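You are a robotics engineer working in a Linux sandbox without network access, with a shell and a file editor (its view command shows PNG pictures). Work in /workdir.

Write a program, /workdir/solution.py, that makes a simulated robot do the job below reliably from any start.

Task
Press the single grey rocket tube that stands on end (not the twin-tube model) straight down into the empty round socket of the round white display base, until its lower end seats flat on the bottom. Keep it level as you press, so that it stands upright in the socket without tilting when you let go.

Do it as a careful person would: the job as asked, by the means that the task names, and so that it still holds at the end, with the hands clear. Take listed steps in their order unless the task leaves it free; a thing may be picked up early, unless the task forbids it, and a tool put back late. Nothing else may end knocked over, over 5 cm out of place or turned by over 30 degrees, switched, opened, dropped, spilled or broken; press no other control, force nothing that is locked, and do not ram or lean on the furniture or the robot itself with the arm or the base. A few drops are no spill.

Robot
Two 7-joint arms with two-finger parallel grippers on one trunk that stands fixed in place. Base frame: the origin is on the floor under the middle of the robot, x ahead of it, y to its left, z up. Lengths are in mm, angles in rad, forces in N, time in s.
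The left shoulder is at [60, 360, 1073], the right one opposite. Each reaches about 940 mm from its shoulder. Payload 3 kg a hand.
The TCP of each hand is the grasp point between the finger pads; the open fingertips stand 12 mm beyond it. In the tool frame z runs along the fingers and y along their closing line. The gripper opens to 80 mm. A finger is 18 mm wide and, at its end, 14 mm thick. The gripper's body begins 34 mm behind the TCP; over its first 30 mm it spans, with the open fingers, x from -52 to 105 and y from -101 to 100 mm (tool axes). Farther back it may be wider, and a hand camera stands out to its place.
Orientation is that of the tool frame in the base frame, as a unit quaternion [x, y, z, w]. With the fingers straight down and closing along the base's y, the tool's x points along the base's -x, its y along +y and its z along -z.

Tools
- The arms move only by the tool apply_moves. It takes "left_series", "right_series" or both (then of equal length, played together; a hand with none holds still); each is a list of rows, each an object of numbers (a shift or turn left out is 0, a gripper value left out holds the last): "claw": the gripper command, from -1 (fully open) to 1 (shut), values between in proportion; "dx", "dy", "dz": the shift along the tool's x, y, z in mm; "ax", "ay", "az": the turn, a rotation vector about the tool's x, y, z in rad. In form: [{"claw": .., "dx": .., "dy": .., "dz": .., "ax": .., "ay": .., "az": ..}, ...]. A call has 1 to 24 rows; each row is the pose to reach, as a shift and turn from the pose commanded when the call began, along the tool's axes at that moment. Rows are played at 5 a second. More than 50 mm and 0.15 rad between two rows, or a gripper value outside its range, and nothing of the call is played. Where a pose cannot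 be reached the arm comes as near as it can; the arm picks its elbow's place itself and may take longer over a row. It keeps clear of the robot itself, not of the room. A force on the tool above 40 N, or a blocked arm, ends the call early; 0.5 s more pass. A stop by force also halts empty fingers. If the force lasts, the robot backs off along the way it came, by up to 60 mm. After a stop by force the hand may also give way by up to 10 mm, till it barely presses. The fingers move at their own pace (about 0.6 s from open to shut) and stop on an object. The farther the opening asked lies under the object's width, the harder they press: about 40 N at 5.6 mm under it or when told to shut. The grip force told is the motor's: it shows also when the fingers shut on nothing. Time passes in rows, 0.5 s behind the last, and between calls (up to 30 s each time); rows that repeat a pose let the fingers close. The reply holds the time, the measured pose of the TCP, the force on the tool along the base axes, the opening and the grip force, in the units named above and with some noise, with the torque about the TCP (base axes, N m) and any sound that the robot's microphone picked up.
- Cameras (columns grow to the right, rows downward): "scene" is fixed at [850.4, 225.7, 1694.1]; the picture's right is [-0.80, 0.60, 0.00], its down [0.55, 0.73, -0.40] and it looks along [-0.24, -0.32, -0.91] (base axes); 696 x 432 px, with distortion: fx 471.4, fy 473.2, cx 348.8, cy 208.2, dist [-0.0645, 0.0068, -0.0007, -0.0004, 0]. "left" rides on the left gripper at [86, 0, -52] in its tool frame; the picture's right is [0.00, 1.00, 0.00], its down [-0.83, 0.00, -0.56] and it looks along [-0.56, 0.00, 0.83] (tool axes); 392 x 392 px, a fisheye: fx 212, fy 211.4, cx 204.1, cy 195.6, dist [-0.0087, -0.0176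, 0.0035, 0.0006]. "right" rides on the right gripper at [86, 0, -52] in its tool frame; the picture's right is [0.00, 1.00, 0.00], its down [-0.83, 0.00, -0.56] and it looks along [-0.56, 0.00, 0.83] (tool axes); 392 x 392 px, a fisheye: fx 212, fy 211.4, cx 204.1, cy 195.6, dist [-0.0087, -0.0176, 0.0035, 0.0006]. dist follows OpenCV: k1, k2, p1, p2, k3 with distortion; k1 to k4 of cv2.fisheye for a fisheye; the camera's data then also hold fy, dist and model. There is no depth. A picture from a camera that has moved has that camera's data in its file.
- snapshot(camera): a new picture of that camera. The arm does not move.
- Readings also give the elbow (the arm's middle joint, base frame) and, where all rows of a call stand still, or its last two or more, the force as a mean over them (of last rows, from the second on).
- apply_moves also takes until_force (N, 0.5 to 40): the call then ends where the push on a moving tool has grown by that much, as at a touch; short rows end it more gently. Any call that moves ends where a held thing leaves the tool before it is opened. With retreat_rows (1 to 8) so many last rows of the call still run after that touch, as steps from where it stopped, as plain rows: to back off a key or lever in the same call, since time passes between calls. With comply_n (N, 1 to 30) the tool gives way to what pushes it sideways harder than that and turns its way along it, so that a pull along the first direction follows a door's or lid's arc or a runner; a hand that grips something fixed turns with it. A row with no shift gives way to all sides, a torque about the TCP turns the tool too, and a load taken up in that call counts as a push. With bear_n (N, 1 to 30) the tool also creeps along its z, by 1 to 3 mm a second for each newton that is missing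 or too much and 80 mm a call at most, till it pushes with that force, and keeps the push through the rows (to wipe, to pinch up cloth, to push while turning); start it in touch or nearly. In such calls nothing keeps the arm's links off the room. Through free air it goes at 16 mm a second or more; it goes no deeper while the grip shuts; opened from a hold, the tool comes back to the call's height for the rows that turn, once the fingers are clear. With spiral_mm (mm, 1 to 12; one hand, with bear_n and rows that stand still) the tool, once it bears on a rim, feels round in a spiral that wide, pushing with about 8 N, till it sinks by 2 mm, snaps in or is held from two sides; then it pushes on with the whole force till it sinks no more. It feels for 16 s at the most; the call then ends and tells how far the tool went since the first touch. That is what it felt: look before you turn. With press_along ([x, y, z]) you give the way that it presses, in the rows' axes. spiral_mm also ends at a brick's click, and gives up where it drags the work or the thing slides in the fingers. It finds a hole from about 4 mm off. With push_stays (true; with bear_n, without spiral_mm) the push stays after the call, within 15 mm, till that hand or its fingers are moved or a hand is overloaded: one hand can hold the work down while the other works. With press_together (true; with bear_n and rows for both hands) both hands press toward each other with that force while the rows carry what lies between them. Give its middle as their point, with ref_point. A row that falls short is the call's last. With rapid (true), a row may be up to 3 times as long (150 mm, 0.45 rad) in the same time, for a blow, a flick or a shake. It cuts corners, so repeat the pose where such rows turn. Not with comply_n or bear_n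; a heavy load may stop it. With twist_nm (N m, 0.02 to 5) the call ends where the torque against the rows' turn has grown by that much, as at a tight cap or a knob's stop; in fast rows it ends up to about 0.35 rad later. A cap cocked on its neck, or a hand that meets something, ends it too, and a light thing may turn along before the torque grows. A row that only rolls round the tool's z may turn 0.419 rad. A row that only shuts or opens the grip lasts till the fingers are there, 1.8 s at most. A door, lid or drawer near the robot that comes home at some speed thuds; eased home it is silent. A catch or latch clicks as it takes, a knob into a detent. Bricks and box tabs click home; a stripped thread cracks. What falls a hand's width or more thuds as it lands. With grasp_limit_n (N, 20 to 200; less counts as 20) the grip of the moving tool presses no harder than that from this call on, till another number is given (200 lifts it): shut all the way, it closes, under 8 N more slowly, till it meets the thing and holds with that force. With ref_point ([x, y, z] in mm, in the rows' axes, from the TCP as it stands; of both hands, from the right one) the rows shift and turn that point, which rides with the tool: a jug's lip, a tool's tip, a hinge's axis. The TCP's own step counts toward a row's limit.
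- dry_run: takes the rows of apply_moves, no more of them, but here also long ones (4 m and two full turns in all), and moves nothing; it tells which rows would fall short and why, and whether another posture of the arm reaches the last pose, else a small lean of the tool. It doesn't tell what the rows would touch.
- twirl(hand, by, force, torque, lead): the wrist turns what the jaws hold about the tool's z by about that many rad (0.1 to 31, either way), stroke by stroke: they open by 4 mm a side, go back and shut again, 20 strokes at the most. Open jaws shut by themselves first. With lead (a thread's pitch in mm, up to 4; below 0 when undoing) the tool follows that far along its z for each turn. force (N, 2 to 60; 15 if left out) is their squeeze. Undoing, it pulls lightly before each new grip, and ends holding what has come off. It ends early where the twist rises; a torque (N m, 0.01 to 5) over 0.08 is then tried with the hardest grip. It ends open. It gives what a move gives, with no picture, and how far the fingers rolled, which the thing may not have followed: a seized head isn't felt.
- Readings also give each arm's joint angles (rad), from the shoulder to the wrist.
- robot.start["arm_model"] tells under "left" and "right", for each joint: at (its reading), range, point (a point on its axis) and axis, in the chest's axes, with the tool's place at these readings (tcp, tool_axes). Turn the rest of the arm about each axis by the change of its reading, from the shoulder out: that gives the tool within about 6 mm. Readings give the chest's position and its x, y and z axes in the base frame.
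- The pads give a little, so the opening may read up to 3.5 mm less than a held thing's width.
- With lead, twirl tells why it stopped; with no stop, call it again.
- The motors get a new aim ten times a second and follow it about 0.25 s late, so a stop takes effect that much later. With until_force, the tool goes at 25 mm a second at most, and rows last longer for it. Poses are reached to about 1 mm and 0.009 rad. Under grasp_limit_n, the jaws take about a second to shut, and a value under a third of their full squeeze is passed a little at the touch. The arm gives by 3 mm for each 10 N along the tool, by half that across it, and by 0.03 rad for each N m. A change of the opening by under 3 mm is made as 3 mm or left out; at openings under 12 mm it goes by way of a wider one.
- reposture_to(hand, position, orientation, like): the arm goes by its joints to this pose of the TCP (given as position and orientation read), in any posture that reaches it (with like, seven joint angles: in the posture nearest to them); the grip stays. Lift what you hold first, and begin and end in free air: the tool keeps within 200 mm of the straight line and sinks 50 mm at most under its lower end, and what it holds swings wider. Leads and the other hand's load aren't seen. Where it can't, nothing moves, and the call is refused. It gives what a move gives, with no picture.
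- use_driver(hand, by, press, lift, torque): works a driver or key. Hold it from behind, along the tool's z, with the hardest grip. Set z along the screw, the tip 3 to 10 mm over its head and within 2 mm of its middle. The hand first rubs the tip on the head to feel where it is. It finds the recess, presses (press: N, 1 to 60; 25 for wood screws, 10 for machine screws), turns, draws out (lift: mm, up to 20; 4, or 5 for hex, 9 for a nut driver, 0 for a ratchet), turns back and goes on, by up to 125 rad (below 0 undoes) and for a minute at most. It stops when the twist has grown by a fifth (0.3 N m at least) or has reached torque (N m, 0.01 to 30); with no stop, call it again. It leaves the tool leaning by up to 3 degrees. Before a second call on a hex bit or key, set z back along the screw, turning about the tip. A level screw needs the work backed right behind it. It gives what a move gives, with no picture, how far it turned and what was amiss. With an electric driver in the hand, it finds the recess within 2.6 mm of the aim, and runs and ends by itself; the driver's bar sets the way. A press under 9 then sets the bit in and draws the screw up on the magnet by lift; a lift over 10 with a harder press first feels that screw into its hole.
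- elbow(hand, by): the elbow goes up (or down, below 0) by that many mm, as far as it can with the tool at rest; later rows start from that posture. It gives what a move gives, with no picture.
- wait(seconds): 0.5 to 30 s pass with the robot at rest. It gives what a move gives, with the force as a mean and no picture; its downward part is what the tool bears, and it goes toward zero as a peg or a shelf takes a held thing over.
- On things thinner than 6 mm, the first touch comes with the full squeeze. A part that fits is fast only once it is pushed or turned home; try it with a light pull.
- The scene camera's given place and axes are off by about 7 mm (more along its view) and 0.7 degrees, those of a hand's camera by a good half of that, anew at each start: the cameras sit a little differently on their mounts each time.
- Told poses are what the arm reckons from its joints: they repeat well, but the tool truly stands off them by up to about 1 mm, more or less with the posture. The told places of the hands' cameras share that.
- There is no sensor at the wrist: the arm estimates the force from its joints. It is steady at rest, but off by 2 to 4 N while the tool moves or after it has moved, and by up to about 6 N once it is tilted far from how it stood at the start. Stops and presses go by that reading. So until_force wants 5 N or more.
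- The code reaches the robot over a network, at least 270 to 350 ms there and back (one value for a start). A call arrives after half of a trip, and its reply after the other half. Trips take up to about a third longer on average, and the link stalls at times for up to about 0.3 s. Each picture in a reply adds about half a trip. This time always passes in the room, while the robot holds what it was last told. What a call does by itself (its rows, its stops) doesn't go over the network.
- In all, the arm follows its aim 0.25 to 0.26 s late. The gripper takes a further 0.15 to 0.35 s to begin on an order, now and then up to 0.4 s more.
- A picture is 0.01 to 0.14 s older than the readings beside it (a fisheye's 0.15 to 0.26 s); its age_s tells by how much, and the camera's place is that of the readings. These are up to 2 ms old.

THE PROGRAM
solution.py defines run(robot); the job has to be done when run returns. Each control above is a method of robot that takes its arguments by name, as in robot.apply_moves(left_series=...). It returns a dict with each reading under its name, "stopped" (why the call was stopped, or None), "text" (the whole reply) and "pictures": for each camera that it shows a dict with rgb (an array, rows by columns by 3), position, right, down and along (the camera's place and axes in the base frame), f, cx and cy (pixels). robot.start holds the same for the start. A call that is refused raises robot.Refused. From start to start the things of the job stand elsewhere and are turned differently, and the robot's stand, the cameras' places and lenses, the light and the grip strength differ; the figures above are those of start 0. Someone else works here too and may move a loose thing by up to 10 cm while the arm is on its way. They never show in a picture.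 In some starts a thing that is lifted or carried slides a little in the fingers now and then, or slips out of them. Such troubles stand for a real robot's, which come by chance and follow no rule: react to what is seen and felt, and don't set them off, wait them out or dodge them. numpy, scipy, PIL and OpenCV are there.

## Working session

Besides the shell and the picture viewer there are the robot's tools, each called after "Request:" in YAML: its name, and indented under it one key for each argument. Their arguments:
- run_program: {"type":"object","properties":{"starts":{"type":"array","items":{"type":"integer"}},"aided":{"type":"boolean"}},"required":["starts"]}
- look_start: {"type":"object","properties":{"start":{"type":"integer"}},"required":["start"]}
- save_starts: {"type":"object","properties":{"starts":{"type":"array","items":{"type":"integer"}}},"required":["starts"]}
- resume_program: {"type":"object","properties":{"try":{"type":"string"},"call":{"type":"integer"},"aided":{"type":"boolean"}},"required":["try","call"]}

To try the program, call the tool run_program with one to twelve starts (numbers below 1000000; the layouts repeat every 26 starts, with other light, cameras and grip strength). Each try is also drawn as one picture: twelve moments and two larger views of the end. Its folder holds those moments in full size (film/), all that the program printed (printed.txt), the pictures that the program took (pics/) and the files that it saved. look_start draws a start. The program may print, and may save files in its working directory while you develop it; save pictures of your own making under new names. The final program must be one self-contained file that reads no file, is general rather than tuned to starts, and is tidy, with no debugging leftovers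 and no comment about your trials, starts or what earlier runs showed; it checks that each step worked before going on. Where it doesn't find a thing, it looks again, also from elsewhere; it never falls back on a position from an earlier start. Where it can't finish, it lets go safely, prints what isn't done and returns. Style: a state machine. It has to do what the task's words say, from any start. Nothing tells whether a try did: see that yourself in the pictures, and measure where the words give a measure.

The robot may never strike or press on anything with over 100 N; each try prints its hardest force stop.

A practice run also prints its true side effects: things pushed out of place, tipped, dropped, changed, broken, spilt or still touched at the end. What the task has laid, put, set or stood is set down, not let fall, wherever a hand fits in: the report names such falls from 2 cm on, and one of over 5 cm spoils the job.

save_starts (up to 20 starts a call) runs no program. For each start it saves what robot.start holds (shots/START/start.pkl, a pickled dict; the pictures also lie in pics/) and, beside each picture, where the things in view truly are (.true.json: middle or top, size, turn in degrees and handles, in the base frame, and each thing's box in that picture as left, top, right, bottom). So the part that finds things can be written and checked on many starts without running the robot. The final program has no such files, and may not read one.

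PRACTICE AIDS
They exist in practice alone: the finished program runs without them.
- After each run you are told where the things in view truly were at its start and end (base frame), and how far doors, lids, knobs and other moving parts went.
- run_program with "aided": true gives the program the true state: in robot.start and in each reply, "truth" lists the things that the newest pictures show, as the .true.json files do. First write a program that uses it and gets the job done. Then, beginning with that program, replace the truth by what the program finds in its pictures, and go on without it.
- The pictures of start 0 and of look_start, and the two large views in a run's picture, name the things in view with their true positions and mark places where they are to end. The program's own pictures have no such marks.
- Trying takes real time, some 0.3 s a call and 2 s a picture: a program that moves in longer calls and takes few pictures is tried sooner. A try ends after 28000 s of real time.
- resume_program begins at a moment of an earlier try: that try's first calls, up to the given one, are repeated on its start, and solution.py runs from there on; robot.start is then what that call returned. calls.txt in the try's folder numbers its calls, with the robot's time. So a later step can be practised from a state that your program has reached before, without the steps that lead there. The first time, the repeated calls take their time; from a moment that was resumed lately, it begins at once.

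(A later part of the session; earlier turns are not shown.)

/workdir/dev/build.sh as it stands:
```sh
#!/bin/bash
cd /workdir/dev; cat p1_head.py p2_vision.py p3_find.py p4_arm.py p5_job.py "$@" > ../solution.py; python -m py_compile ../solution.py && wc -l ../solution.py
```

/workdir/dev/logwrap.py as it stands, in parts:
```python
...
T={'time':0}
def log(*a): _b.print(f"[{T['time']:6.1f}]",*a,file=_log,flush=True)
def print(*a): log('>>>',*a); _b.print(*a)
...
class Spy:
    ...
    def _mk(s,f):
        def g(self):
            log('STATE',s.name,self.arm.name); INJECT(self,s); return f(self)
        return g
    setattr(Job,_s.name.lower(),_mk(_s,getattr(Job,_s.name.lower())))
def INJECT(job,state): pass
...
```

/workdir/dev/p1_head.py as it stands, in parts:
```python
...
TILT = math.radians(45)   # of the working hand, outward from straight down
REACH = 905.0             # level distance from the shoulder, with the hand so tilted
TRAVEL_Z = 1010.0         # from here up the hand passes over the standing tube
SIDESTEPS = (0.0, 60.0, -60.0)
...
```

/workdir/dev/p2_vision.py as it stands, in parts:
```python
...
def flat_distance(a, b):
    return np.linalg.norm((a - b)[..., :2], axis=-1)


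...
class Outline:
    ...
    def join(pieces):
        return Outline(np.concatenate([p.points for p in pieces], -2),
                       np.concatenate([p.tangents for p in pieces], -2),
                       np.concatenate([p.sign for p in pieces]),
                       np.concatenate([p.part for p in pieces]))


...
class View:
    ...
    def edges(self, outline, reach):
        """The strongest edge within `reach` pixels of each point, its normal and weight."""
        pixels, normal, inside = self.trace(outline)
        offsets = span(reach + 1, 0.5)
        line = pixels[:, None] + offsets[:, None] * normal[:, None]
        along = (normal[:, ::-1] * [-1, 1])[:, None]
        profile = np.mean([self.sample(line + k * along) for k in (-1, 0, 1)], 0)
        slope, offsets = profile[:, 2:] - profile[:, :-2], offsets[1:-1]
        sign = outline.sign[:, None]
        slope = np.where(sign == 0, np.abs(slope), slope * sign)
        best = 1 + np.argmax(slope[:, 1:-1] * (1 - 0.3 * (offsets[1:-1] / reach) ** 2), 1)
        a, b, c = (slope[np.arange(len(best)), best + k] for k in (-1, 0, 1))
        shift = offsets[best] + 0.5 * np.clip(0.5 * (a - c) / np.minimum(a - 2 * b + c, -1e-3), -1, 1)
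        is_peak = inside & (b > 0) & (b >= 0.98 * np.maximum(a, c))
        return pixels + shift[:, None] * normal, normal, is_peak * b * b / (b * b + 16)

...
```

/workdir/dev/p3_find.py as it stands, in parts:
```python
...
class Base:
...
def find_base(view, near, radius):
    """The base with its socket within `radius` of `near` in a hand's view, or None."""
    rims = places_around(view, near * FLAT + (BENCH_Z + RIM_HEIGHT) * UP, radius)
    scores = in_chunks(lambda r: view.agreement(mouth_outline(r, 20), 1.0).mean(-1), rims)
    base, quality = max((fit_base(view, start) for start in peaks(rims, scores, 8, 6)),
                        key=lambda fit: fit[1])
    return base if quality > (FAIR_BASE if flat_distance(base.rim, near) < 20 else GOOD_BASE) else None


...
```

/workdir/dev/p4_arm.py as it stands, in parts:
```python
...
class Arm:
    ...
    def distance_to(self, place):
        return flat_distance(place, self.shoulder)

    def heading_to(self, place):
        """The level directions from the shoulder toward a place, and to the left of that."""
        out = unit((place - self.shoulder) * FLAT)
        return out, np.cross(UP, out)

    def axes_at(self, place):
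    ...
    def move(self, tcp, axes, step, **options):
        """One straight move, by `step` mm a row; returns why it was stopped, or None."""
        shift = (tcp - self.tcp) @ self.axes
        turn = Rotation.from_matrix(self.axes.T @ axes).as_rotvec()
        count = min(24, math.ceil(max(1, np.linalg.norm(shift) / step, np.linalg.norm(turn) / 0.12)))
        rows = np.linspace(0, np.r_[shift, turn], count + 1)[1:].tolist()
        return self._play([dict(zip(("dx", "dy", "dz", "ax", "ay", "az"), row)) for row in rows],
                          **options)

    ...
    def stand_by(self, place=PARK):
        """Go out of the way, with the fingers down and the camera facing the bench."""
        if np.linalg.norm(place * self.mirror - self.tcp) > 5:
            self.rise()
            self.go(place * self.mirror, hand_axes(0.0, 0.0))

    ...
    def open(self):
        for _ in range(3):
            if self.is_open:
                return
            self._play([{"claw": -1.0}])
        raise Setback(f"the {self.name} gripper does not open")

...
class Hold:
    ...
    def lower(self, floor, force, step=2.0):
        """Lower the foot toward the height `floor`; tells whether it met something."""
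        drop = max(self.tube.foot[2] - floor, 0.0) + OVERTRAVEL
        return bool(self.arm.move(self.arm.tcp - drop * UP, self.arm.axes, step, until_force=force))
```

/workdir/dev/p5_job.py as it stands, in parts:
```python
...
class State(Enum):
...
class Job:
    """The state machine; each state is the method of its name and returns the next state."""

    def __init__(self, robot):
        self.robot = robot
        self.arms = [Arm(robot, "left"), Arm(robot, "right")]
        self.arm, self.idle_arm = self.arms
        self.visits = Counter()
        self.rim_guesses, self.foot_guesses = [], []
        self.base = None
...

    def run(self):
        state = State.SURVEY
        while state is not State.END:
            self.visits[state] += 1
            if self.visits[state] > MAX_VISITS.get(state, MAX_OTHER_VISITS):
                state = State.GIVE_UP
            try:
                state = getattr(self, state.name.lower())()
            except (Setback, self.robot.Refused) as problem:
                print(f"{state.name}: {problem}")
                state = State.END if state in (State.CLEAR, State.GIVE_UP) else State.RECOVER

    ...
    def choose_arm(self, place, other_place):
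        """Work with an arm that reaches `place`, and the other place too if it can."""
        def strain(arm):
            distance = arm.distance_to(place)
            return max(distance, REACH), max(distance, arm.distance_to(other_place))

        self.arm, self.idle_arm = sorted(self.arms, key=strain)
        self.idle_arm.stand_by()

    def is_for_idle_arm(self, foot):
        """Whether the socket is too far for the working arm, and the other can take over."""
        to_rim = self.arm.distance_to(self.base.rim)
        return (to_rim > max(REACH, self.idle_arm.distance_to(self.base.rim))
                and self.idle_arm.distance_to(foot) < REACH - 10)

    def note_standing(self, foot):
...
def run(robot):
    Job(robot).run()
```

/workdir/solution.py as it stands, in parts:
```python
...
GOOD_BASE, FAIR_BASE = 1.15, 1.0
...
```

Request:
run_program:
  starts: [54,57,56,60,65,66,72,73,52,64]
  aided: true

```text
start 54: the program ran to its end; ended at 60 s after 43 calls; force stops 0; side effects: none; picture: runs/013_start54/film.png
truly, at the start (base frame, mm): rocket core stage middle [568.0, 133.0, 862.0], turned 176.0 degrees; display base socket top [717.0, -50.0, 808.0], turned -90.0 degrees; display base middle [695.0, -50.0, 810.0], turned -90.0 degrees
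truly, at the end (base frame, mm): rocket core stage middle [716.0, -49.0, 870.0], turned 157.0 degrees; display base socket top [717.0, -50.0, 808.0], turned -90.0 degrees; vice screw bar middle [545.0, -740.0, 846.0], turned to 0.0 degrees (shut 0.0, open 200.0); vice jaw middle [632.0, -740.0, 850.0], slid to 0.0 (shut 0.0, open 80.0)
truly, parts that move: vice screw bar turns from 0 (shut) to 200 (open) degrees: 0 at the start, 0 to 0 on the way, 0 at the end; vice jaw slides from 0 (shut) to 80 (open) mm: 0 at the start, 0 to 0 on the way, 0 at the end
Done: the tube stands upright on the bottom of the socket.
t 60.0 {}

start 57: the program ran to its end; ended at 61 s after 40 calls; force stops 0; side effects: none; picture: runs/013_start57/film.png
truly, at the start (base frame, mm): rocket core stage middle [583.0, -43.0, 862.0], turned -124.0 degrees; display base socket top [717.0, -100.0, 808.0], turned -90.0 degrees; display base middle [695.0, -100.0, 810.0], turned -90.0 degrees; twin booster model middle [953.0, 96.0, 818.0], turned -126.0 degrees; unpainted model wing middle [900.0, 425.0, 802.0], turned -95.0 degrees
truly, at the end (base frame, mm): rocket core stage middle [716.0, -100.0, 870.0], turned -133.0 degrees; display base socket top [717.0, -100.0, 808.0], turned -90.0 degrees; vice screw bar middle [545.0, -790.0, 846.0], turned to 0.0 degrees (shut 0.0, open 200.0)
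truly, parts that move: vice screw bar turns from 0 (shut) to 200 (open) degrees: 0 at the start, 0 to 0 on the way, 0 at the end
Done: the tube stands upright on the bottom of the socket.
t 60.4 {}

start 56: the program ran to its end; ended at 63 s after 46 calls; force stops 0; side effects: none; picture: runs/013_start56/film.png
truly, at the start (base frame, mm): rocket core stage middle [639.0, 143.0, 862.0], turned 33.0 degrees; display base socket top [717.0, -100.0, 808.0], turned -90.0 degrees; display base middle [695.0, -100.0, 810.0], turned -90.0 degrees
truly, at the end (base frame, mm): rocket core stage middle [716.0, -101.0, 870.0], turned 13.0 degrees; display base socket top [717.0, -100.0, 808.0], turned -90.0 degrees; vice screw bar middle [545.0, -790.0, 846.0], turned to 0.0 degrees (shut 0.0, open 200.0)
truly, parts that move: black clamp handle turns from 0 (shut) to 40 (open) degrees: -0 at the start, -0 to -0 on the way, -0 at the end; vice screw bar turns from 0 (shut) to 200 (open) degrees: 0 at the start, 0 to 0 on the way, 0 at the end
Done: the tube stands upright on the bottom of the socket.
t 62.9 {}

start 60: the program ran to its end; ended at 121 s after 89 calls; force stops 0; side effects: none; picture: runs/013_start60/film.png
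truly, at the start (base frame, mm): rocket core stage middle [624.0, 197.0, 862.0], turned -48.0 degrees; display base socket top [767.0, -100.0, 808.0], turned -90.0 degrees; display base middle [745.0, -100.0, 810.0], turned -90.0 degrees
truly, at the end (base frame, mm): rocket core stage middle [767.0, -101.0, 870.0], turned -79.0 degrees; display base socket top [767.0, -100.0, 808.0], turned -90.0 degrees; vice screw bar middle [595.0, -790.0, 846.0], turned to 0.0 degrees (shut 0.0, open 200.0)
truly, parts that move: black clamp handle turns from 0 (shut) to 40 (open) degrees: -0 at the start, -0 to -0 on the way, -0 at the end; vice screw bar turns from 0 (shut) to 200 (open) degrees: 0 at the start, 0 to 0 on the way, 0 at the end
Setting the tube down to take it anew.
Setting the tube down to take it anew.
Done: the tube stands upright on the bottom of the socket.
t 120.9 {'FIND_TUBE': 3, 'APPROACH': 3, 'GRIP': 3, 'CARRY': 3, 'SET_DOWN': 2}

start 65: the program ran to its end; ended at 60 s after 45 calls; force stops 0; side effects: none; picture: runs/013_start65/film.png
truly, at the start (base frame, mm): rocket core stage middle [634.0, 187.0, 862.0], turned -29.0 degrees; display base socket top [767.0, -50.0, 808.0], turned -90.0 degrees; display base middle [745.0, -50.0, 810.0], turned -90.0 degrees; wide brush middle [993.0, -316.0, 804.0], turned 1.0 degrees
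truly, at the end (base frame, mm): rocket core stage middle [767.0, -50.0, 870.0], turned -49.0 degrees; display base socket top [767.0, -50.0, 808.0], turned -90.0 degrees; vice screw bar middle [595.0, -740.0, 846.0], turned to 0.0 degrees (shut 0.0, open 200.0)
truly, parts that move: vice screw bar turns from 0 (shut) to 200 (open) degrees: 0 at the start, 0 to 0 on the way, 0 at the end
Done: the tube stands upright on the bottom of the socket.
t 60.2 {}

start 66: the program ran to its end; ended at 64 s after 48 calls; force stops 0; side effects: none; picture: runs/013_start66/film.png
truly, at the start (base frame, mm): rocket core stage middle [662.0, 47.0, 862.0], turned -25.0 degrees; display base socket top [717.0, -150.0, 808.0], turned -90.0 degrees; display base middle [695.0, -150.0, 810.0], turned -90.0 degrees
truly, at the end (base frame, mm): rocket core stage middle [717.0, -149.0, 870.0], turned -42.0 degrees; display base socket top [717.0, -150.0, 808.0], turned -90.0 degrees
truly, parts that move: black clamp handle turns from 0 (shut) to 40 (open) degrees: -0 at the start, -0 to -0 on the way, -0 at the end
Done: the tube stands upright on the bottom of the socket.
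t 64.0 {}

start 72: the program ran to its end; ended at 58 s after 43 calls; force stops 0; side effects: none; picture: runs/013_start72/film.png
truly, at the start (base frame, mm): rocket core stage middle [655.0, -103.0, 862.0], turned 138.0 degrees; display base socket top [767.0, -150.0, 808.0], turned -90.0 degrees; display base middle [745.0, -150.0, 810.0], turned -90.0 degrees
truly, at the end (base frame, mm): rocket core stage middle [768.0, -151.0, 870.0], turned 131.0 degrees; display base socket top [767.0, -150.0, 808.0], turned -90.0 degrees
Done: the tube stands upright on the bottom of the socket.
t 57.6 {}

start 73: the program ran to its end; ended at 71 s after 52 calls; force stops 0; side effects: none; picture: runs/013_start73/film.png
truly, at the start (base frame, mm): rocket core stage middle [628.0, 262.0, 862.0], turned -78.0 degrees; display base socket top [717.0, -150.0, 808.0], turned -90.0 degrees; display base middle [695.0, -150.0, 810.0], turned -90.0 degrees
truly, at the end (base frame, mm): rocket core stage middle [716.0, -150.0, 870.0], turned -108.0 degrees; display base socket top [717.0, -150.0, 808.0], turned -90.0 degrees
truly, parts that move: black clamp handle turns from 0 (shut) to 40 (open) degrees: -0 at the start, -0 to -0 on the way, -0 at the end; shaker switch turns from -13 (shut) to 13 (open) degrees: -13 at the start, -13 to -13 on the way, -13 at the end
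Done: the tube stands upright on the bottom of the socket.
t 70.7 {}

start 52: the program ran to its end; ended at 67 s after 49 calls; force stops 0; side effects: none; picture: runs/013_start52/film.png
truly, at the start (base frame, mm): rocket core stage middle [847.0, 154.0, 862.0], turned 93.0 degrees; display base socket top [767.0, -150.0, 808.0], turned -90.0 degrees; display base middle [745.0, -150.0, 810.0], turned -90.0 degrees
truly, at the end (base frame, mm): rocket core stage middle [767.0, -150.0, 870.0], turned 72.0 degrees; display base socket top [767.0, -150.0, 808.0], turned -90.0 degrees
truly, parts that move: black clamp handle turns from 0 (shut) to 40 (open) degrees: -0 at the start, -0 to -0 on the way, -0 at the end
Done: the tube stands upright on the bottom of the socket.
t 67.0 {}

start 64: the program ran to its end; ended at 93 s after 74 calls; force stops 0; side effects: none; picture: runs/013_start64/film.png
truly, at the start (base frame, mm): rocket core stage middle [867.0, 27.0, 862.0], turned 47.0 degrees; display base socket top [767.0, -150.0, 808.0], turned -90.0 degrees; display base middle [745.0, -150.0, 810.0], turned -90.0 degrees
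truly, at the end (base frame, mm): rocket core stage middle [766.0, -150.0, 870.0], turned 33.0 degrees; display base socket top [767.0, -150.0, 808.0], turned -90.0 degrees
truly, parts that move: black clamp handle turns from 0 (shut) to 40 (open) degrees: -0 at the start, -0 to -0 on the way, -0 at the end; booth fan switch turns from -13 (shut) to 13 (open) degrees: -13 at the start, -13 to -13 on the way, -13 at the end
The tube did not get to the socket's bottom; measuring again.
The tube did not get to the socket's bottom; measuring again.
Done: the tube stands upright on the bottom of the socket.
t 93.0 {'CARRY': 3, 'ALIGN': 3, 'PRESS': 3}
```

```bash
cd /workdir/runs; python - <<'E'
import re,glob,numpy as np
np.set_printoptions(precision=1,suppress=True,linewidth=200)
for d in sorted(glob.glob('013_*')):
    Q=[];st=None;by={}
    for l in open(d+'/log.txt'):
        if 'STATE' in l: st=l.split('STATE')[1].split()[0]
        m=re.search(r' q \[([^\]]*)\]',l)
        if m and ' mv ' in l:
            q=[float(x) for x in m[1].split(',')]; Q.append(q); by.setdefault(st,[]).append(q[5])
    Q=np.array(Q); print(d[4:],'min',Q.min(0),'max',Q.max(0),'q6',{k[:6]:min(v) for k,v in by.items() if k in('FIND_BASE','FIND_TUBE','GRIP','VERIFY')},[min(by[k]) for k in('FIND_BASE','FIND_TUBE')])
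E
```

```text
start52 min [-0.3 -0.7 -0.3  1.2 -0.4 -0.1 -0.3] max [ 0.5  1.   0.1  2.7 -0.1  1.2  0.3] q6 {'FIND_B': 0.0, 'FIND_T': -0.1, 'GRIP': -0.1, 'VERIFY': 0.0} [0.0, -0.1]
start54 min [-0.4 -0.7 -0.3  2.  -0.4 -0.3 -0.4] max [1.  0.6 0.  2.7 0.  1.1 0.4] q6 {'FIND_B': -0.2, 'FIND_T': -0.2, 'GRIP': -0.3, 'VERIFY': -0.2} [-0.2, -0.2]
start56 min [-0.5 -0.7 -0.3  1.8 -0.4 -0.3 -0.5] max [0.7 0.7 0.2 2.7 0.1 1.1 0.3] q6 {'FIND_B': -0.2, 'FIND_T': -0.2, 'GRIP': -0.2, 'VERIFY': -0.3} [-0.2, -0.2]
start57 min [-0.3 -0.7 -0.2  2.1 -0.1 -0.5 -0.3] max [ 0.6  0.6 -0.   2.8 -0.   1.1  0.1] q6 {'FIND_B': -0.2, 'FIND_T': -0.3, 'GRIP': -0.5, 'VERIFY': -0.3} [-0.2, -0.3]
start60 min [-0.4 -0.7 -0.2  1.7 -0.2 -0.2 -0.4] max [0.8 0.8 0.1 2.7 0.  1.1 0.2] q6 {'FIND_B': -0.2, 'FIND_T': -0.1, 'GRIP': -0.1, 'VERIFY': -0.2} [-0.2, -0.1]
start64 min [-0.2 -0.7 -0.2  1.2 -0.3  0.  -0.3] max [ 0.6  1.   0.1  2.7 -0.1  1.1  0.3] q6 {'FIND_B': 0.0, 'FIND_T': 0.0, 'GRIP': 0.1, 'VERIFY': 0.0} [0.0, 0.0]
start65 min [-0.4 -0.7 -0.2  1.7 -0.3 -0.2 -0.4] max [ 0.7  0.8 -0.   2.7 -0.   1.1  0.3] q6 {'FIND_B': -0.1, 'FIND_T': -0.1, 'GRIP': -0.1, 'VERIFY': -0.2} [-0.1, -0.1]
start66 min [-0.6 -0.7 -0.2  2.  -0.2 -0.3 -0.5] max [0.7 0.6 0.2 2.7 0.1 1.1 0.2] q6 {'FIND_B': -0.2, 'FIND_T': -0.2, 'GRIP': -0.3, 'VERIFY': -0.3} [-0.2, -0.2]
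start72 min [-0.3 -0.7 -0.3  1.9 -0.2 -0.4 -0.3] max [ 0.4  0.6  0.   2.7  0.   1.2 -0. ] q6 {'FIND_B': -0.2, 'FIND_T': -0.3, 'GRIP': -0.4, 'VERIFY': -0.2} [-0.2, -0.3]
start73 min [-0.7 -0.7 -0.8  1.4 -0.8 -0.4 -0.6] max [0.9 1.  0.3 2.7 0.3 1.2 0.7] q6 {'FIND_B': -0.3, 'FIND_T': -0.0, 'GRIP': 0.1, 'VERIFY': -0.3} [-0.3, -0.0]
```

```bash
cd /workdir/runs; grep -B9 -A7 "STATE SET_DOWN" 013_start60/log.txt | sed 's/ q \[[^]]*\]//' | cut -c1-150; echo ----; grep -e "STATE" -e "find_base \[" -e ">>>" 013_start64/log.txt | cut -c1-150 | tail -32
```

```text
[  22.9]    find_standing_tube [624.  197.  798.4] lean 0.0 err [ 0.   0.  -1.1] tilt 0 0.1s
[  22.9] STATE GRIP right
[  26.0]    mv right 1 [622.9 196.1 899.1] w 35.7 F [2.0, 1.8, 0.9] 
[  26.0]       q 0.63
[  26.0]    find_standing_tube [623.5 197.3 798.4] lean 0.0 err [ 0.5  0.3 -2.1] tilt 0 0.0s
[  26.0] STATE CARRY right
[  27.9]    mv right 2 [623.4 196.3 926.9] w 35.1 F [1.4, 2.0, 0.9] 
[  27.9]       q 0.63
[  27.9]    track_tube [626.2 199.8 799.8] lean 1.6 err [ 0.2  0.4 -0.7] tilt 0 1.7s
[  27.9] STATE SET_DOWN right
[  27.9] >>> Setting the tube down to take it anew.
[  31.1]    mv right 1 [625.5 199.1 927.6] w 34.9 F [0.9, -1.1, 3.2] 
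[  32.7]    mv right 6 [625.3 199.  927.5] w 34.9 F [1.1, -0.3, 1.3] stopped in row 4 (right hand): the force on the tool changed by as muc
[  32.7]       q 0.45
[  32.7]    track_tube None truth (array([626., 199., 800.]), 1) 1.6s
[  36.5]    mv right 1 [625.6 199.1 927.6] w 80.0 F [1.2, 0.0, 0.0] 
[  36.5] STATE FIND_TUBE right
--
[  46.5]    find_standing_tube [625.5 198.5 798.1] lean 0.0 err [ 0.5  0.5 -1.4] tilt 0 0.1s
[  46.5] STATE GRIP right
[  49.7]    mv right 1 [624.6 198.7 898.3] w 35.7 F [1.8, 2.0, 0.7] 
[  49.7]       q 0.66
[  49.7]    find_standing_tube [624.4 199.  798.6] lean 0.0 err [ 0.4 -0.  -1.9] tilt 0 0.0s
[  49.7] STATE CARRY right
[  51.5]    mv right 2 [624.6 198.4 925. ] w 35.1 F [2.4, 0.9, -0.7] 
[  51.5]       q 0.61
[  51.5]    track_tube [626.2 202.5 799.8] lean 1.8 err [ 0.6  0.6 -0.7] tilt 0 1.5s
[  51.5] STATE SET_DOWN right
[  51.5] >>> Setting the tube down to take it anew.
[  54.5]    mv right 1 [625.1 202.5 925.5] w 34.9 F [3.0, 0.4, -0.9] 
[  56.2]    mv right 6 [625.4 202.2 925.5] w 34.9 F [2.5, 0.1, -1.0] stopped in row 4 (right hand): the force on the tool changed by as muc
[  56.2]       q 0.62
[  56.2]    track_tube [626.4 202.5 800.4] lean 0.3 err [ 0.1  0.5 -0.1] tilt 2 1.6s
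[  60.2]    mv right 1 [625.4 202.3 925.5] w 79.6 F [2.4, 0.1, -1.5] 
[  60.2] STATE FIND_TUBE right
----
[   0.0] STATE SURVEY left
[   0.0] STATE FIND_BASE left
[  13.4]    find_base [ 768.5 -149.5  819.8] disc [ 746.5 -148.7  799.8] q 1.82 err [ 1.5  0.5 -0.2] [1.5 1.3] 0.1s
[  13.4] STATE FIND_TUBE left
[  15.9] STATE APPROACH left
[  21.4] STATE GRIP left
[  25.2] STATE CARRY left
[  31.2]    find_base [ 768.3 -150.8  820.8] disc [ 746.3 -150.1  800.8] q 1.37 err [ 1.3 -0.8  0.8] [ 1.3 -0.1] 0.0s
[  33.3]    find_base [ 767.9 -150.2  820.8] disc [ 745.9 -149.4  800.8] q 1.56 err [ 0.9 -0.2  0.8] [0.9 0.6] 0.0s
[  35.1]    find_base [ 767.9 -150.   821.1] disc [ 745.9 -149.3  801.1] q 1.58 err [ 0.9 -0.   1.1] [0.9 0.7] 0.0s
[  36.7]    find_base [ 767.8 -150.1  821. ] disc [ 745.8 -149.3  801. ] q 1.54 err [ 0.8 -0.1  1. ] [0.8 0.7] 0.0s
[  36.7] STATE ALIGN left
[  44.9] STATE PRESS left
[  46.9] >>> The tube did not get to the socket's bottom; measuring again.
[  46.9] STATE CARRY left
[  52.4]    find_base [ 767.7 -149.5  820.6] disc [ 745.7 -150.3  800.6] q 1.33 err [0.7 0.5 0.6] [ 0.7 -0.3] 0.0s
[  54.2]    find_base [ 767.1 -149.5  820.8] disc [ 745.2 -150.2  800.8] q 1.69 err [0.1 0.5 0.8] [ 0.2 -0.2] 0.0s
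[  54.2] STATE ALIGN left
[  59.6] STATE PRESS left
[  62.5] >>> The tube did not get to the socket's bottom; measuring again.
[  62.5] STATE CARRY left
[  68.0]    find_base [ 767.9 -149.7  820.6] disc [ 745.9 -150.5  800.6] q 1.17 err [0.9 0.3 0.6] [ 0.9 -0.5] 0.0s
[  69.8]    find_base [ 767.9 -150.4  821. ] disc [ 745.9 -149.6  801. ] q 1.56 err [ 0.9 -0.4  1. ] [0.9 0.4] 0.0s
[  69.8] STATE ALIGN left
[  75.3] STATE PRESS left
[  83.6] STATE VERIFY left
[  85.6] STATE CLEAR left
[  85.6] >>> Done: the tube stands upright on the bottom of the socket.
```

```bash
cd /workdir/dev; cat bias.py; python bias.py '../runs/013_*' | tail -30; sed 's/ q \[[^]]*\]//' ../runs/013_start64/log.txt | grep -B5 -A3 "STATE PRESS" | cut -c1-130
```

```text
import re,glob,sys,numpy as np
np.set_printoptions(precision=2,suppress=True,linewidth=220)
vec=lambda s:np.array(s.split(),float)
A={}
for f in sorted(sum((glob.glob(g+'/log.txt') for g in sys.argv[1:]),[])):
    L=open(f).read().split('\n')
    for i,l in enumerate(L):
        if 'STATE ALIGN' in l and 'find_base' in L[i-1] and 'err' in L[i-1] and 'err' in L[i-2]:
            h=l.split()[-1]; b=[vec(x) for x in re.findall(r'\[(.*?)\]',L[i-1])[1:]]; t=[vec(x) for x in re.findall(r'\[(.*?)\]',L[i-2])[1:]]
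            out=(b[0]-[60,360 if h=='left' else -360,0])*[1,1,0]; out/=np.linalg.norm(out); B=np.array([out,np.cross([0,0,1],out),[0,0,1]])
            side=int(np.sign((t[0]-b[0])@B[1])); A.setdefault(side,[]).append(np.r_[B@b[2],B@t[1],B@(b[2]-t[1])])
for k,a in A.items(): a=np.array(a); print('side',k,len(a),'mean rim/tube/diff',a.mean(0),'sd',a.std(0))
side 1 11 mean rim/tube/diff [ 0.05 -0.02  0.26  0.12  0.09 -0.05 -0.07 -0.12  0.32] sd [0.64 0.39 0.68 0.42 0.44 0.8  0.54 0.37 0.45]
side -1 1 mean rim/tube/diff [-0.21  0.46  0.8   0.61  0.69  0.1  -0.82 -0.22  0.7 ] sd [0. 0. 0. 0. 0. 0. 0. 0. 0.]
[  40.4]    track_tube [ 779.8 -134.8  825. ] lean 0.6 err [0.7 0.9 0.5] tilt 0 0.0s
[  42.2]    mv left 2 [ 767.5 -147.   924.6] w 35.7 F [-2.7, 1.3, -2.2] 
[  42.2]    track_tube [ 768.6 -149.8  824.4] lean 1.3 err [ 1.   0.5 -0.1] tilt 1 0.0s
[  43.8]    mv left 1 [ 766.5 -146.9  924.4] w 35.7 F [-2.0, 0.3, -1.9] 
[  44.9]    mv left 1 [ 766.4 -145.8  924.5] w 35.7 F [-2.6, 0.1, -0.9] 
[  44.9] STATE PRESS left
[  46.9]    mv left 13 [ 766.6 -145.4  920.1] w 35.7 F [-2.1, 1.2, -0.2] stopped in row 6 (left hand): the force on the tool chang
[  46.9]    track_tube [ 768.2 -147.6  819.9] lean 1.3 err [ 0.5  0.7 -0.6] tilt 0 0.0s
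[  46.9] >>> The tube did not get to the socket's bottom; measuring again.
--
[  56.0]    track_tube [ 747.4 -177.1  826. ] lean 0.2 err [ 1.2  0.  -0.5] tilt 1 0.0s
[  57.8]    mv left 2 [ 757.6 -162.8  926. ] w 35.7 F [-3.4, -0.5, -1.1] 
[  57.8]    track_tube [ 757.8 -162.5  825.8] lean 0.3 err [ 1.   0.3 -0.7] tilt 1 0.0s
[  59.6]    mv left 2 [ 766.5 -149.4  926.4] w 35.7 F [-3.0, 0.9, -1.0] 
[  59.6]    track_tube [ 767.  -149.   825.9] lean 0.1 err [ 1.1  0.9 -0.6] tilt 1 0.0s
[  59.6] STATE PRESS left
[  62.5]    mv left 14 [ 766.7 -149.4  919.8] w 35.7 F [-2.2, 0.9, -0.3] stopped in row 7 (left hand): the force on the tool chang
[  62.5]    track_tube [ 767.1 -149.6  819.6] lean 0.1 err [1.2 0.5 0.1] tilt 1 0.0s
[  62.5] >>> The tube did not get to the socket's bottom; measuring again.
--
[  71.7]    track_tube [ 787.6 -119.5  826.6] lean 0.5 err [1.  0.  0.1] tilt 1 0.0s
[  73.5]    mv left 2 [ 777.3 -134.6  926.3] w 35.7 F [-2.9, 0.4, -1.3] 
[  73.5]    track_tube [ 778.  -134.8  825.7] lean 0.1 err [ 0.9  0.2 -0.8] tilt 1 0.0s
[  75.3]    mv left 2 [ 766.9 -150.   925.8] w 35.7 F [-2.5, 1.6, -1.7] 
[  75.3]    track_tube [ 766.9 -149.7  825.3] lean 0.3 err [ 0.1  0.1 -0.2] tilt 1 0.0s
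[  75.3] STATE PRESS left
[  79.4]    mv left 14 [ 767.4 -150.2  908.3] w 35.7 F [-3.0, 0.1, -1.7] stopped in row 14 (left hand): the force on the tool chan
[  81.7]    mv left 11 [ 767.3 -150.1  908.3] w 35.7 F [-2.9, 0.6, 0.0] stopped in row 7 (left hand): the force on the tool change
[  83.6]    mv left 1 [ 767.4 -150.1  908.4] w 80.0 F [-3.1, 1.1, -0.9] 
```

```bash
cd /workdir/dev && python - <<'E'
def sub(f,a,b):
    s=open(f).read(); assert s.count(a)==1,(f,a,s.count(a)); open(f,'w').write(s.replace(a,b))
sub('p1_head.py',"REACH = 905.0             # level distance from the shoulder, with the hand so tilted\n",
"NEAREST = 630.0           # least and greatest level distance from the shoulder\nREACH = 905.0             # at which the hand can work so tilted\n")
sub('p4_arm.py','''        return flat_distance(place, self.shoulder)

''','''        return flat_distance(place, self.shoulder)

    def strain(self, place):
        """How far a place lies outside the arm's working range; below 0 inside it."""
        return max(NEAREST - self.distance_to(place), self.distance_to(place) - REACH)

''')
sub('p5_job.py','''        """Work with an arm that reaches `place`, and the other place too if it can."""
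        def strain(arm):
            distance = arm.distance_to(place)
            return max(distance, REACH), max(distance, arm.distance_to(other_place))

        self.arm, self.idle_arm = sorted(self.arms, key=strain)
        self.idle_arm.stand_by()

    def is_for_idle_arm(self, foot):
        """Whether the socket is too far for the working arm, and the other can take over."""
        to_rim = self.arm.distance_to(self.base.rim)
        return (to_rim > max(REACH, self.idle_arm.distance_to(self.base.rim))
                and self.idle_arm.distance_to(foot) < REACH - 10)
''','''        """Work with an arm that reaches `place`, and the other place too if it can."""
        def effort(arm):
            return (max(arm.strain(place), 0.0), max(arm.strain(other_place), 0.0),
                    max(arm.distance_to(place), arm.distance_to(other_place)))

        self.arm, self.idle_arm = sorted(self.arms, key=effort)
        self.idle_arm.stand_by()

    def is_for_idle_arm(self, foot):
        """Whether the socket is out of the working arm's range, and the other can take over."""
        rim = self.base.rim
        return (self.arm.strain(rim) > max(self.idle_arm.strain(rim), 0.0)
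                and self.idle_arm.strain(foot) < -10)
''')
E
cat > inject.py <<'E'

LAY={14:(662,47),15:(689,-87),16:(748,46),17:(749,157),18:(668,160),19:(739,38),20:(655,-103),21:(628,262),22:(689,274),23:(691,10),24:(740,-21),25:(635,143),6:(816,314),7:(682,145),8:(624,197),9:(737,65),10:(827,233),11:(809,1),12:(867,27),13:(634,187),0:(847,154),1:(780,36),2:(568,133),3:(724,206),4:(639,143),5:(583,-43)}
S={}
def shift_base(job,d):
    d=np.array([*d,0.]); job.base=Base(job.base.rim+d,job.base.disc+d)
def INJECT(job,state):
    global REACH,is_seated,find_base
    if 'lay' not in S:
        c=T['rocket core stage']['centre'][:2]; S['lay']=min(LAY,key=lambda k:np.hypot(*(np.array(LAY[k])-c))); print('layout',S['lay'])
    L=S['lay']; n=job.visits[state]; first=n==1
    if L==6: REACH=830
    if L==10: REACH=820
    if L==9 and state is State.CARRY and first: shift_base(job,(100,0))
    if L==7 and state is State.CARRY and first: shift_base(job,(-100,0))
    if L==3 and state is State.CARRY and first: shift_base(job,(30,95))
    if L==11 and state is State.ALIGN and first: shift_base(job,(0,25)); job.target=job.target+[0,25,0]
    if L==1 and state is State.ALIGN and first: shift_base(job,(6,0)); job.target=job.target+[6,0,0]
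E
./build.sh logwrap.py inject.py
```

```text
1031 ../solution.py
```

Request:
run_program:
  starts: [84,62,61,59,55,63,53,83]
  aided: true

```text
start 84: the program ran to its end; ended at 110 s after 71 calls; force stops 0; side effects: none; picture: runs/014_start84/film.png
truly, at the start (base frame, mm): rocket core stage middle [816.0, 314.0, 862.0], turned -162.0 degrees; display base socket top [767.0, -100.0, 808.0], turned -90.0 degrees; display base middle [745.0, -100.0, 810.0], turned -90.0 degrees
truly, at the end (base frame, mm): rocket core stage middle [767.0, -101.0, 870.0], turned 170.0 degrees; display base socket top [767.0, -100.0, 808.0], turned -90.0 degrees; vice screw bar middle [595.0, -790.0, 846.0], turned to 0.0 degrees (shut 0.0, open 200.0)
truly, parts that move: black clamp handle turns from 0 (shut) to 40 (open) degrees: -0 at the start, -0 to -0 on the way, -0 at the end; shaker switch turns from -13 (shut) to 13 (open) degrees: -13 at the start, -13 to -13 on the way, -13 at the end; vice screw bar turns from 0 (shut) to 200 (open) degrees: 0 at the start, 0 to 0 on the way, 0 at the end
layout 6
Setting the tube down to take it anew.
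Done: the tube stands upright on the bottom of the socket.
t 109.7 {'FIND_TUBE': 2, 'APPROACH': 2, 'GRIP': 2, 'CARRY': 2}

start 62: the program ran to its end; ended at 129 s after 89 calls; force stops 0; side effects: none; picture: runs/014_start62/film.png
truly, at the start (base frame, mm): rocket core stage middle [827.0, 233.0, 862.0], turned -130.0 degrees; display base socket top [767.0, -100.0, 808.0], turned -90.0 degrees; display base middle [745.0, -100.0, 810.0], turned -90.0 degrees
truly, at the end (base frame, mm): rocket core stage middle [767.0, -100.0, 870.0], turned -152.0 degrees; display base socket top [767.0, -100.0, 808.0], turned -90.0 degrees; vice screw bar middle [595.0, -790.0, 846.0], turned to 0.0 degrees (shut 0.0, open 200.0)
truly, parts that move: black clamp handle turns from 0 (shut) to 40 (open) degrees: -0 at the start, -0 to -0 on the way, -0 at the end; booth fan switch turns from -13 (shut) to 13 (open) degrees: -13 at the start, -13 to -13 on the way, -13 at the end; booth light switch turns from -13 (shut) to 13 (open) degrees: -13 at the start, -13 to -13 on the way, -13 at the end; vice screw bar turns from 0 (shut) to 200 (open) degrees: 0 at the start, 0 to 0 on the way, 0 at the end
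layout 10
Setting the tube down to take it anew.
The tube did not get to the socket's bottom; measuring again.
Done: the tube stands upright on the bottom of the socket.
t 128.7 {'FIND_TUBE': 2, 'APPROACH': 2, 'GRIP': 2, 'CARRY': 3, 'ALIGN': 2, 'PRESS': 2}

start 61: the program ran to its end; ended at 138 s after 112 calls; force stops 0; side effects: none; picture: runs/014_start61/film.png
truly, at the start (base frame, mm): rocket core stage middle [737.0, 65.0, 862.0], turned -160.0 degrees; display base socket top [767.0, -100.0, 808.0], turned -90.0 degrees; display base middle [745.0, -100.0, 810.0], turned -90.0 degrees
truly, at the end (base frame, mm): rocket core stage middle [766.0, -100.0, 870.0], turned -172.0 degrees; display base socket top [767.0, -100.0, 808.0], turned -90.0 degrees; vice screw bar middle [595.0, -790.0, 846.0], turned to 0.0 degrees (shut 0.0, open 200.0)
truly, parts that move: black clamp handle turns from 0 (shut) to 40 (open) degrees: -0 at the start, -0 to -0 on the way, -0 at the end; booth fan switch turns from -13 (shut) to 13 (open) degrees: -13 at the start, -13 to -13 on the way, -13 at the end; booth light switch turns from -13 (shut) to 13 (open) degrees: -13 at the start, -13 to -13 on the way, -13 at the end; vice screw bar turns from 0 (shut) to 200 (open) degrees: 0 at the start, 0 to 0 on the way, 0 at the end
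layout 9
CARRY: the socket is not in sight
Done: the tube stands upright on the bottom of the socket.
t 137.8 {'SURVEY': 2, 'FIND_BASE': 2, 'FIND_TUBE': 2, 'APPROACH': 2, 'GRIP': 2, 'CARRY': 2}

start 59: the program ran to its end; ended at 68 s after 49 calls; force stops 0; side effects: none; picture: runs/014_start59/film.png
truly, at the start (base frame, mm): rocket core stage middle [682.0, 145.0, 862.0], turned -159.0 degrees; display base socket top [817.0, -100.0, 808.0], turned -90.0 degrees; display base middle [795.0, -100.0, 810.0], turned -90.0 degrees
truly, at the end (base frame, mm): rocket core stage middle [816.0, -100.0, 870.0], turned -179.0 degrees; display base socket top [817.0, -100.0, 808.0], turned -90.0 degrees
layout 7
Done: the tube stands upright on the bottom of the socket.
t 67.5 {}

start 55: the program ran to its end; ended at 166 s after 121 calls; force stops 0; side effects: none; picture: runs/014_start55/film.png
truly, at the start (base frame, mm): rocket core stage middle [724.0, 206.0, 862.0], turned 105.0 degrees; display base socket top [817.0, -100.0, 808.0], turned -90.0 degrees; display base middle [795.0, -100.0, 810.0], turned -90.0 degrees
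truly, at the end (base frame, mm): rocket core stage middle [816.0, -100.0, 870.0], turned 83.0 degrees; display base socket top [817.0, -100.0, 808.0], turned -90.0 degrees
truly, parts that move: black clamp handle turns from 0 (shut) to 40 (open) degrees: -0 at the start, -0 to -0 on the way, -0 at the end
layout 3
CARRY: the socket is not in sight
Done: the tube stands upright on the bottom of the socket.
t 165.4 {'SURVEY': 2, 'FIND_BASE': 2, 'FIND_TUBE': 2, 'APPROACH': 2, 'GRIP': 2, 'CARRY': 2}

start 63: the program ran to its end; ended at 84 s after 64 calls; force stops 0; side effects: none; picture: runs/014_start63/film.png
truly, at the start (base frame, mm): rocket core stage middle [809.0, 1.0, 862.0], turned -35.0 degrees; display base socket top [817.0, -150.0, 808.0], turned -90.0 degrees; display base middle [795.0, -150.0, 810.0], turned -90.0 degrees
truly, at the end (base frame, mm): rocket core stage middle [817.0, -150.0, 870.0], turned -45.0 degrees; display base socket top [817.0, -150.0, 808.0], turned -90.0 degrees
truly, parts that move: black clamp handle turns from 0 (shut) to 40 (open) degrees: -0 at the start, -0 to -0 on the way, -0 at the end; booth fan switch turns from -13 (shut) to 13 (open) degrees: -13 at the start, -13 to -13 on the way, -13 at the end
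layout 11
The tube did not get to the socket's bottom; measuring again.
Done: the tube stands upright on the bottom of the socket.
t 83.8 {'CARRY': 2, 'ALIGN': 2, 'PRESS': 2}

start 53: the program ran to its end; ended at 72 s after 57 calls; force stops 0; side effects: none; picture: runs/014_start53/film.png
truly, at the start (base frame, mm): rocket core stage middle [780.0, 36.0, 862.0], turned 57.0 degrees; display base socket top [717.0, -150.0, 808.0], turned -90.0 degrees; display base middle [695.0, -150.0, 810.0], turned -90.0 degrees; unpainted model wing middle [900.0, 375.0, 802.0], turned -95.0 degrees; stirring stick middle [865.0, 470.0, 801.0], turned -87.0 degrees
truly, at the end (base frame, mm): rocket core stage middle [717.0, -150.0, 870.0], turned 46.0 degrees; display base socket top [717.0, -150.0, 808.0], turned -90.0 degrees
truly, parts that move: black clamp handle turns from 0 (shut) to 40 (open) degrees: -0 at the start, -0 to -0 on the way, -0 at the end; booth fan switch turns from -13 (shut) to 13 (open) degrees: -13 at the start, -13 to -13 on the way, -13 at the end; booth light switch turns from -13 (shut) to 13 (open) degrees: -13 at the start, -13 to -13 on the way, -13 at the end
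layout 1
The tube did not get to the socket's bottom; measuring again.
Done: the tube stands upright on the bottom of the socket.
t 72.0 {'CARRY': 2, 'ALIGN': 2, 'PRESS': 2}

start 83: the program ran to its end; ended at 57 s after 44 calls; force stops 0; side effects: none; picture: runs/014_start83/film.png
truly, at the start (base frame, mm): rocket core stage middle [583.0, -43.0, 862.0], turned -123.0 degrees; display base socket top [717.0, -100.0, 808.0], turned -90.0 degrees; display base middle [695.0, -100.0, 810.0], turned -90.0 degrees; wide brush middle [943.0, -366.0, 804.0], turned 1.0 degrees; round brush middle [951.0, -394.0, 804.0], turned 4.0 degrees
truly, at the end (base frame, mm): rocket core stage middle [716.0, -100.0, 870.0], turned -121.0 degrees; display base socket top [717.0, -100.0, 808.0], turned -90.0 degrees; vice screw bar middle [545.0, -790.0, 846.0], turned to 0.0 degrees (shut 0.0, open 200.0)
truly, parts that move: vice screw bar turns from 0 (shut) to 200 (open) degrees: 0 at the start, 0 to 0 on the way, 0 at the end; booth fan switch turns from -13 (shut) to 13 (open) degrees: -13 at the start, -13 to -13 on the way, -13 at the end
layout 5
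Done: the tube stands upright on the bottom of the socket.
t 57.3 {}
```

```bash
cd /workdir/dev && ./build.sh && cd .. && awk 'length>100{print FILENAME": "FNR": "length}' solution.py; python -m pyflakes solution.py 2>&1 | head; python - <<'E'
import re,collections
s=open('/workdir/solution.py').read()
names=re.findall(r'^\s*def (\w+)|^([A-Z_]+)\b',s,re.M)
for a,b in names:
    n=a or b
    if len(re.findall(r'\b'+n+r'\b',s))<2: print('once:',n)
E
grep -n -i -e "start" -e "trial" -e "truth" -e "open(" solution.py | cut -c1-130
```

```text
962 ../solution.py
solution.py: 286: 102
solution.py: 461: 103
solution.py: 571: 101
python3.13: No module named pyflakes
once: survey
once: find_tube
once: approach
once: carry
once: align
once: press
once: verify
once: set_down
once: recover
once: give_up
290:    def fit(self, outline_of, start, sigma, expected=None, reaches=(5, 3, 2, 2)):
295:        x, sigma = np.array(start, float), np.array(sigma, float)
443:def fit_base(view, start):
444:    """The base whose socket's mouth lies near `start`, and how well it matches the picture."""
445:    rim, support = view.fit(rim_outline, start, [8, 8, 1], reaches=(3, 2, 2))
459:    base, quality = max((fit_base(view, start) for start in peaks(rims, scores, 8, 6)),
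489:    def fit(start, sigma):
491:                              start, sigma, np.zeros(5))
534:        self._read(robot.start)
599:    def open(self):
607:    def is_open(self):
958:        self.arm.open()
```

```bash
cd /workdir/dev && python - <<'E'
import re
def sub(f,a,b):
    s=open(f).read(); assert s.count(a)==1,(f,a,s.count(a)); open(f,'w').write(s.replace(a,b))
names='survey find_base find_tube approach grip carry align press verify clear set_down recover give_up'.split()
for n in names: sub('p5_job.py',f'    def {n}(self):',f'    def on_{n}(self):')
sub('p5_job.py','''    """The state machine; each state is the method of its name and returns the next state."""''',
'''    """The state machine; each state's handler checks its own step and returns the next state."""''')
table=''.join(f'            State.{n.upper()}: self.on_{n},\n' for n in names)
sub('p5_job.py','''    def run(self):
        state = State.SURVEY
''','''    def run(self):
        handlers = {
'''+table+'''        }
        state = State.SURVEY
''')
sub('p5_job.py',"state = getattr(self, state.name.lower())()","state = handlers[state]()")
sub('p5_job.py','''    def on_clear(self):
''','''    def on_clear(self):
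        """Take the hand well away."""
''')
sub('p5_job.py','''    def on_give_up(self):
''','''    def on_give_up(self):
        """Stand a held tube safely, and take the hand away."""
''')
sub('p2_vision.py',"""        shift = offsets[best] + 0.5 * np.clip(0.5 * (a - c) / np.minimum(a - 2 * b + c, -1e-3), -1, 1)
""","""        vertex = np.clip(0.5 * (a - c) / np.minimum(a - 2 * b + c, -1e-3), -1, 1)
        shift = offsets[best] + 0.5 * vertex
""")
sub('p3_find.py',"""    return base if quality > (FAIR_BASE if flat_distance(base.rim, near) < 20 else GOOD_BASE) else None
""","""    least = FAIR_BASE if flat_distance(base.rim, near) < 20 else GOOD_BASE
    return base if quality > least else None
""")
sub('p4_arm.py',"""        count = min(24, math.ceil(max(1, np.linalg.norm(shift) / step, np.linalg.norm(turn) / 0.12)))
        rows = np.linspace(0, np.r_[shift, turn], count + 1)[1:].tolist()
""","""        count = math.ceil(max(1, np.linalg.norm(shift) / step, np.linalg.norm(turn) / 0.12))
        rows = np.linspace(0, np.r_[shift, turn], min(count, 24) + 1)[1:].tolist()
""")
sub('logwrap.py',"setattr(Job,_s.name.lower(),_mk(_s,getattr(Job,_s.name.lower())))","setattr(Job,'on_'+_s.name.lower(),_mk(_s,getattr(Job,'on_'+_s.name.lower())))")
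E
./build.sh; awk 'length>100{print FILENAME": "FNR": "length}' ../solution.py; cp ../solution.py ../dev/final_v1.py.txt
```

```text
981 ../solution.py
```

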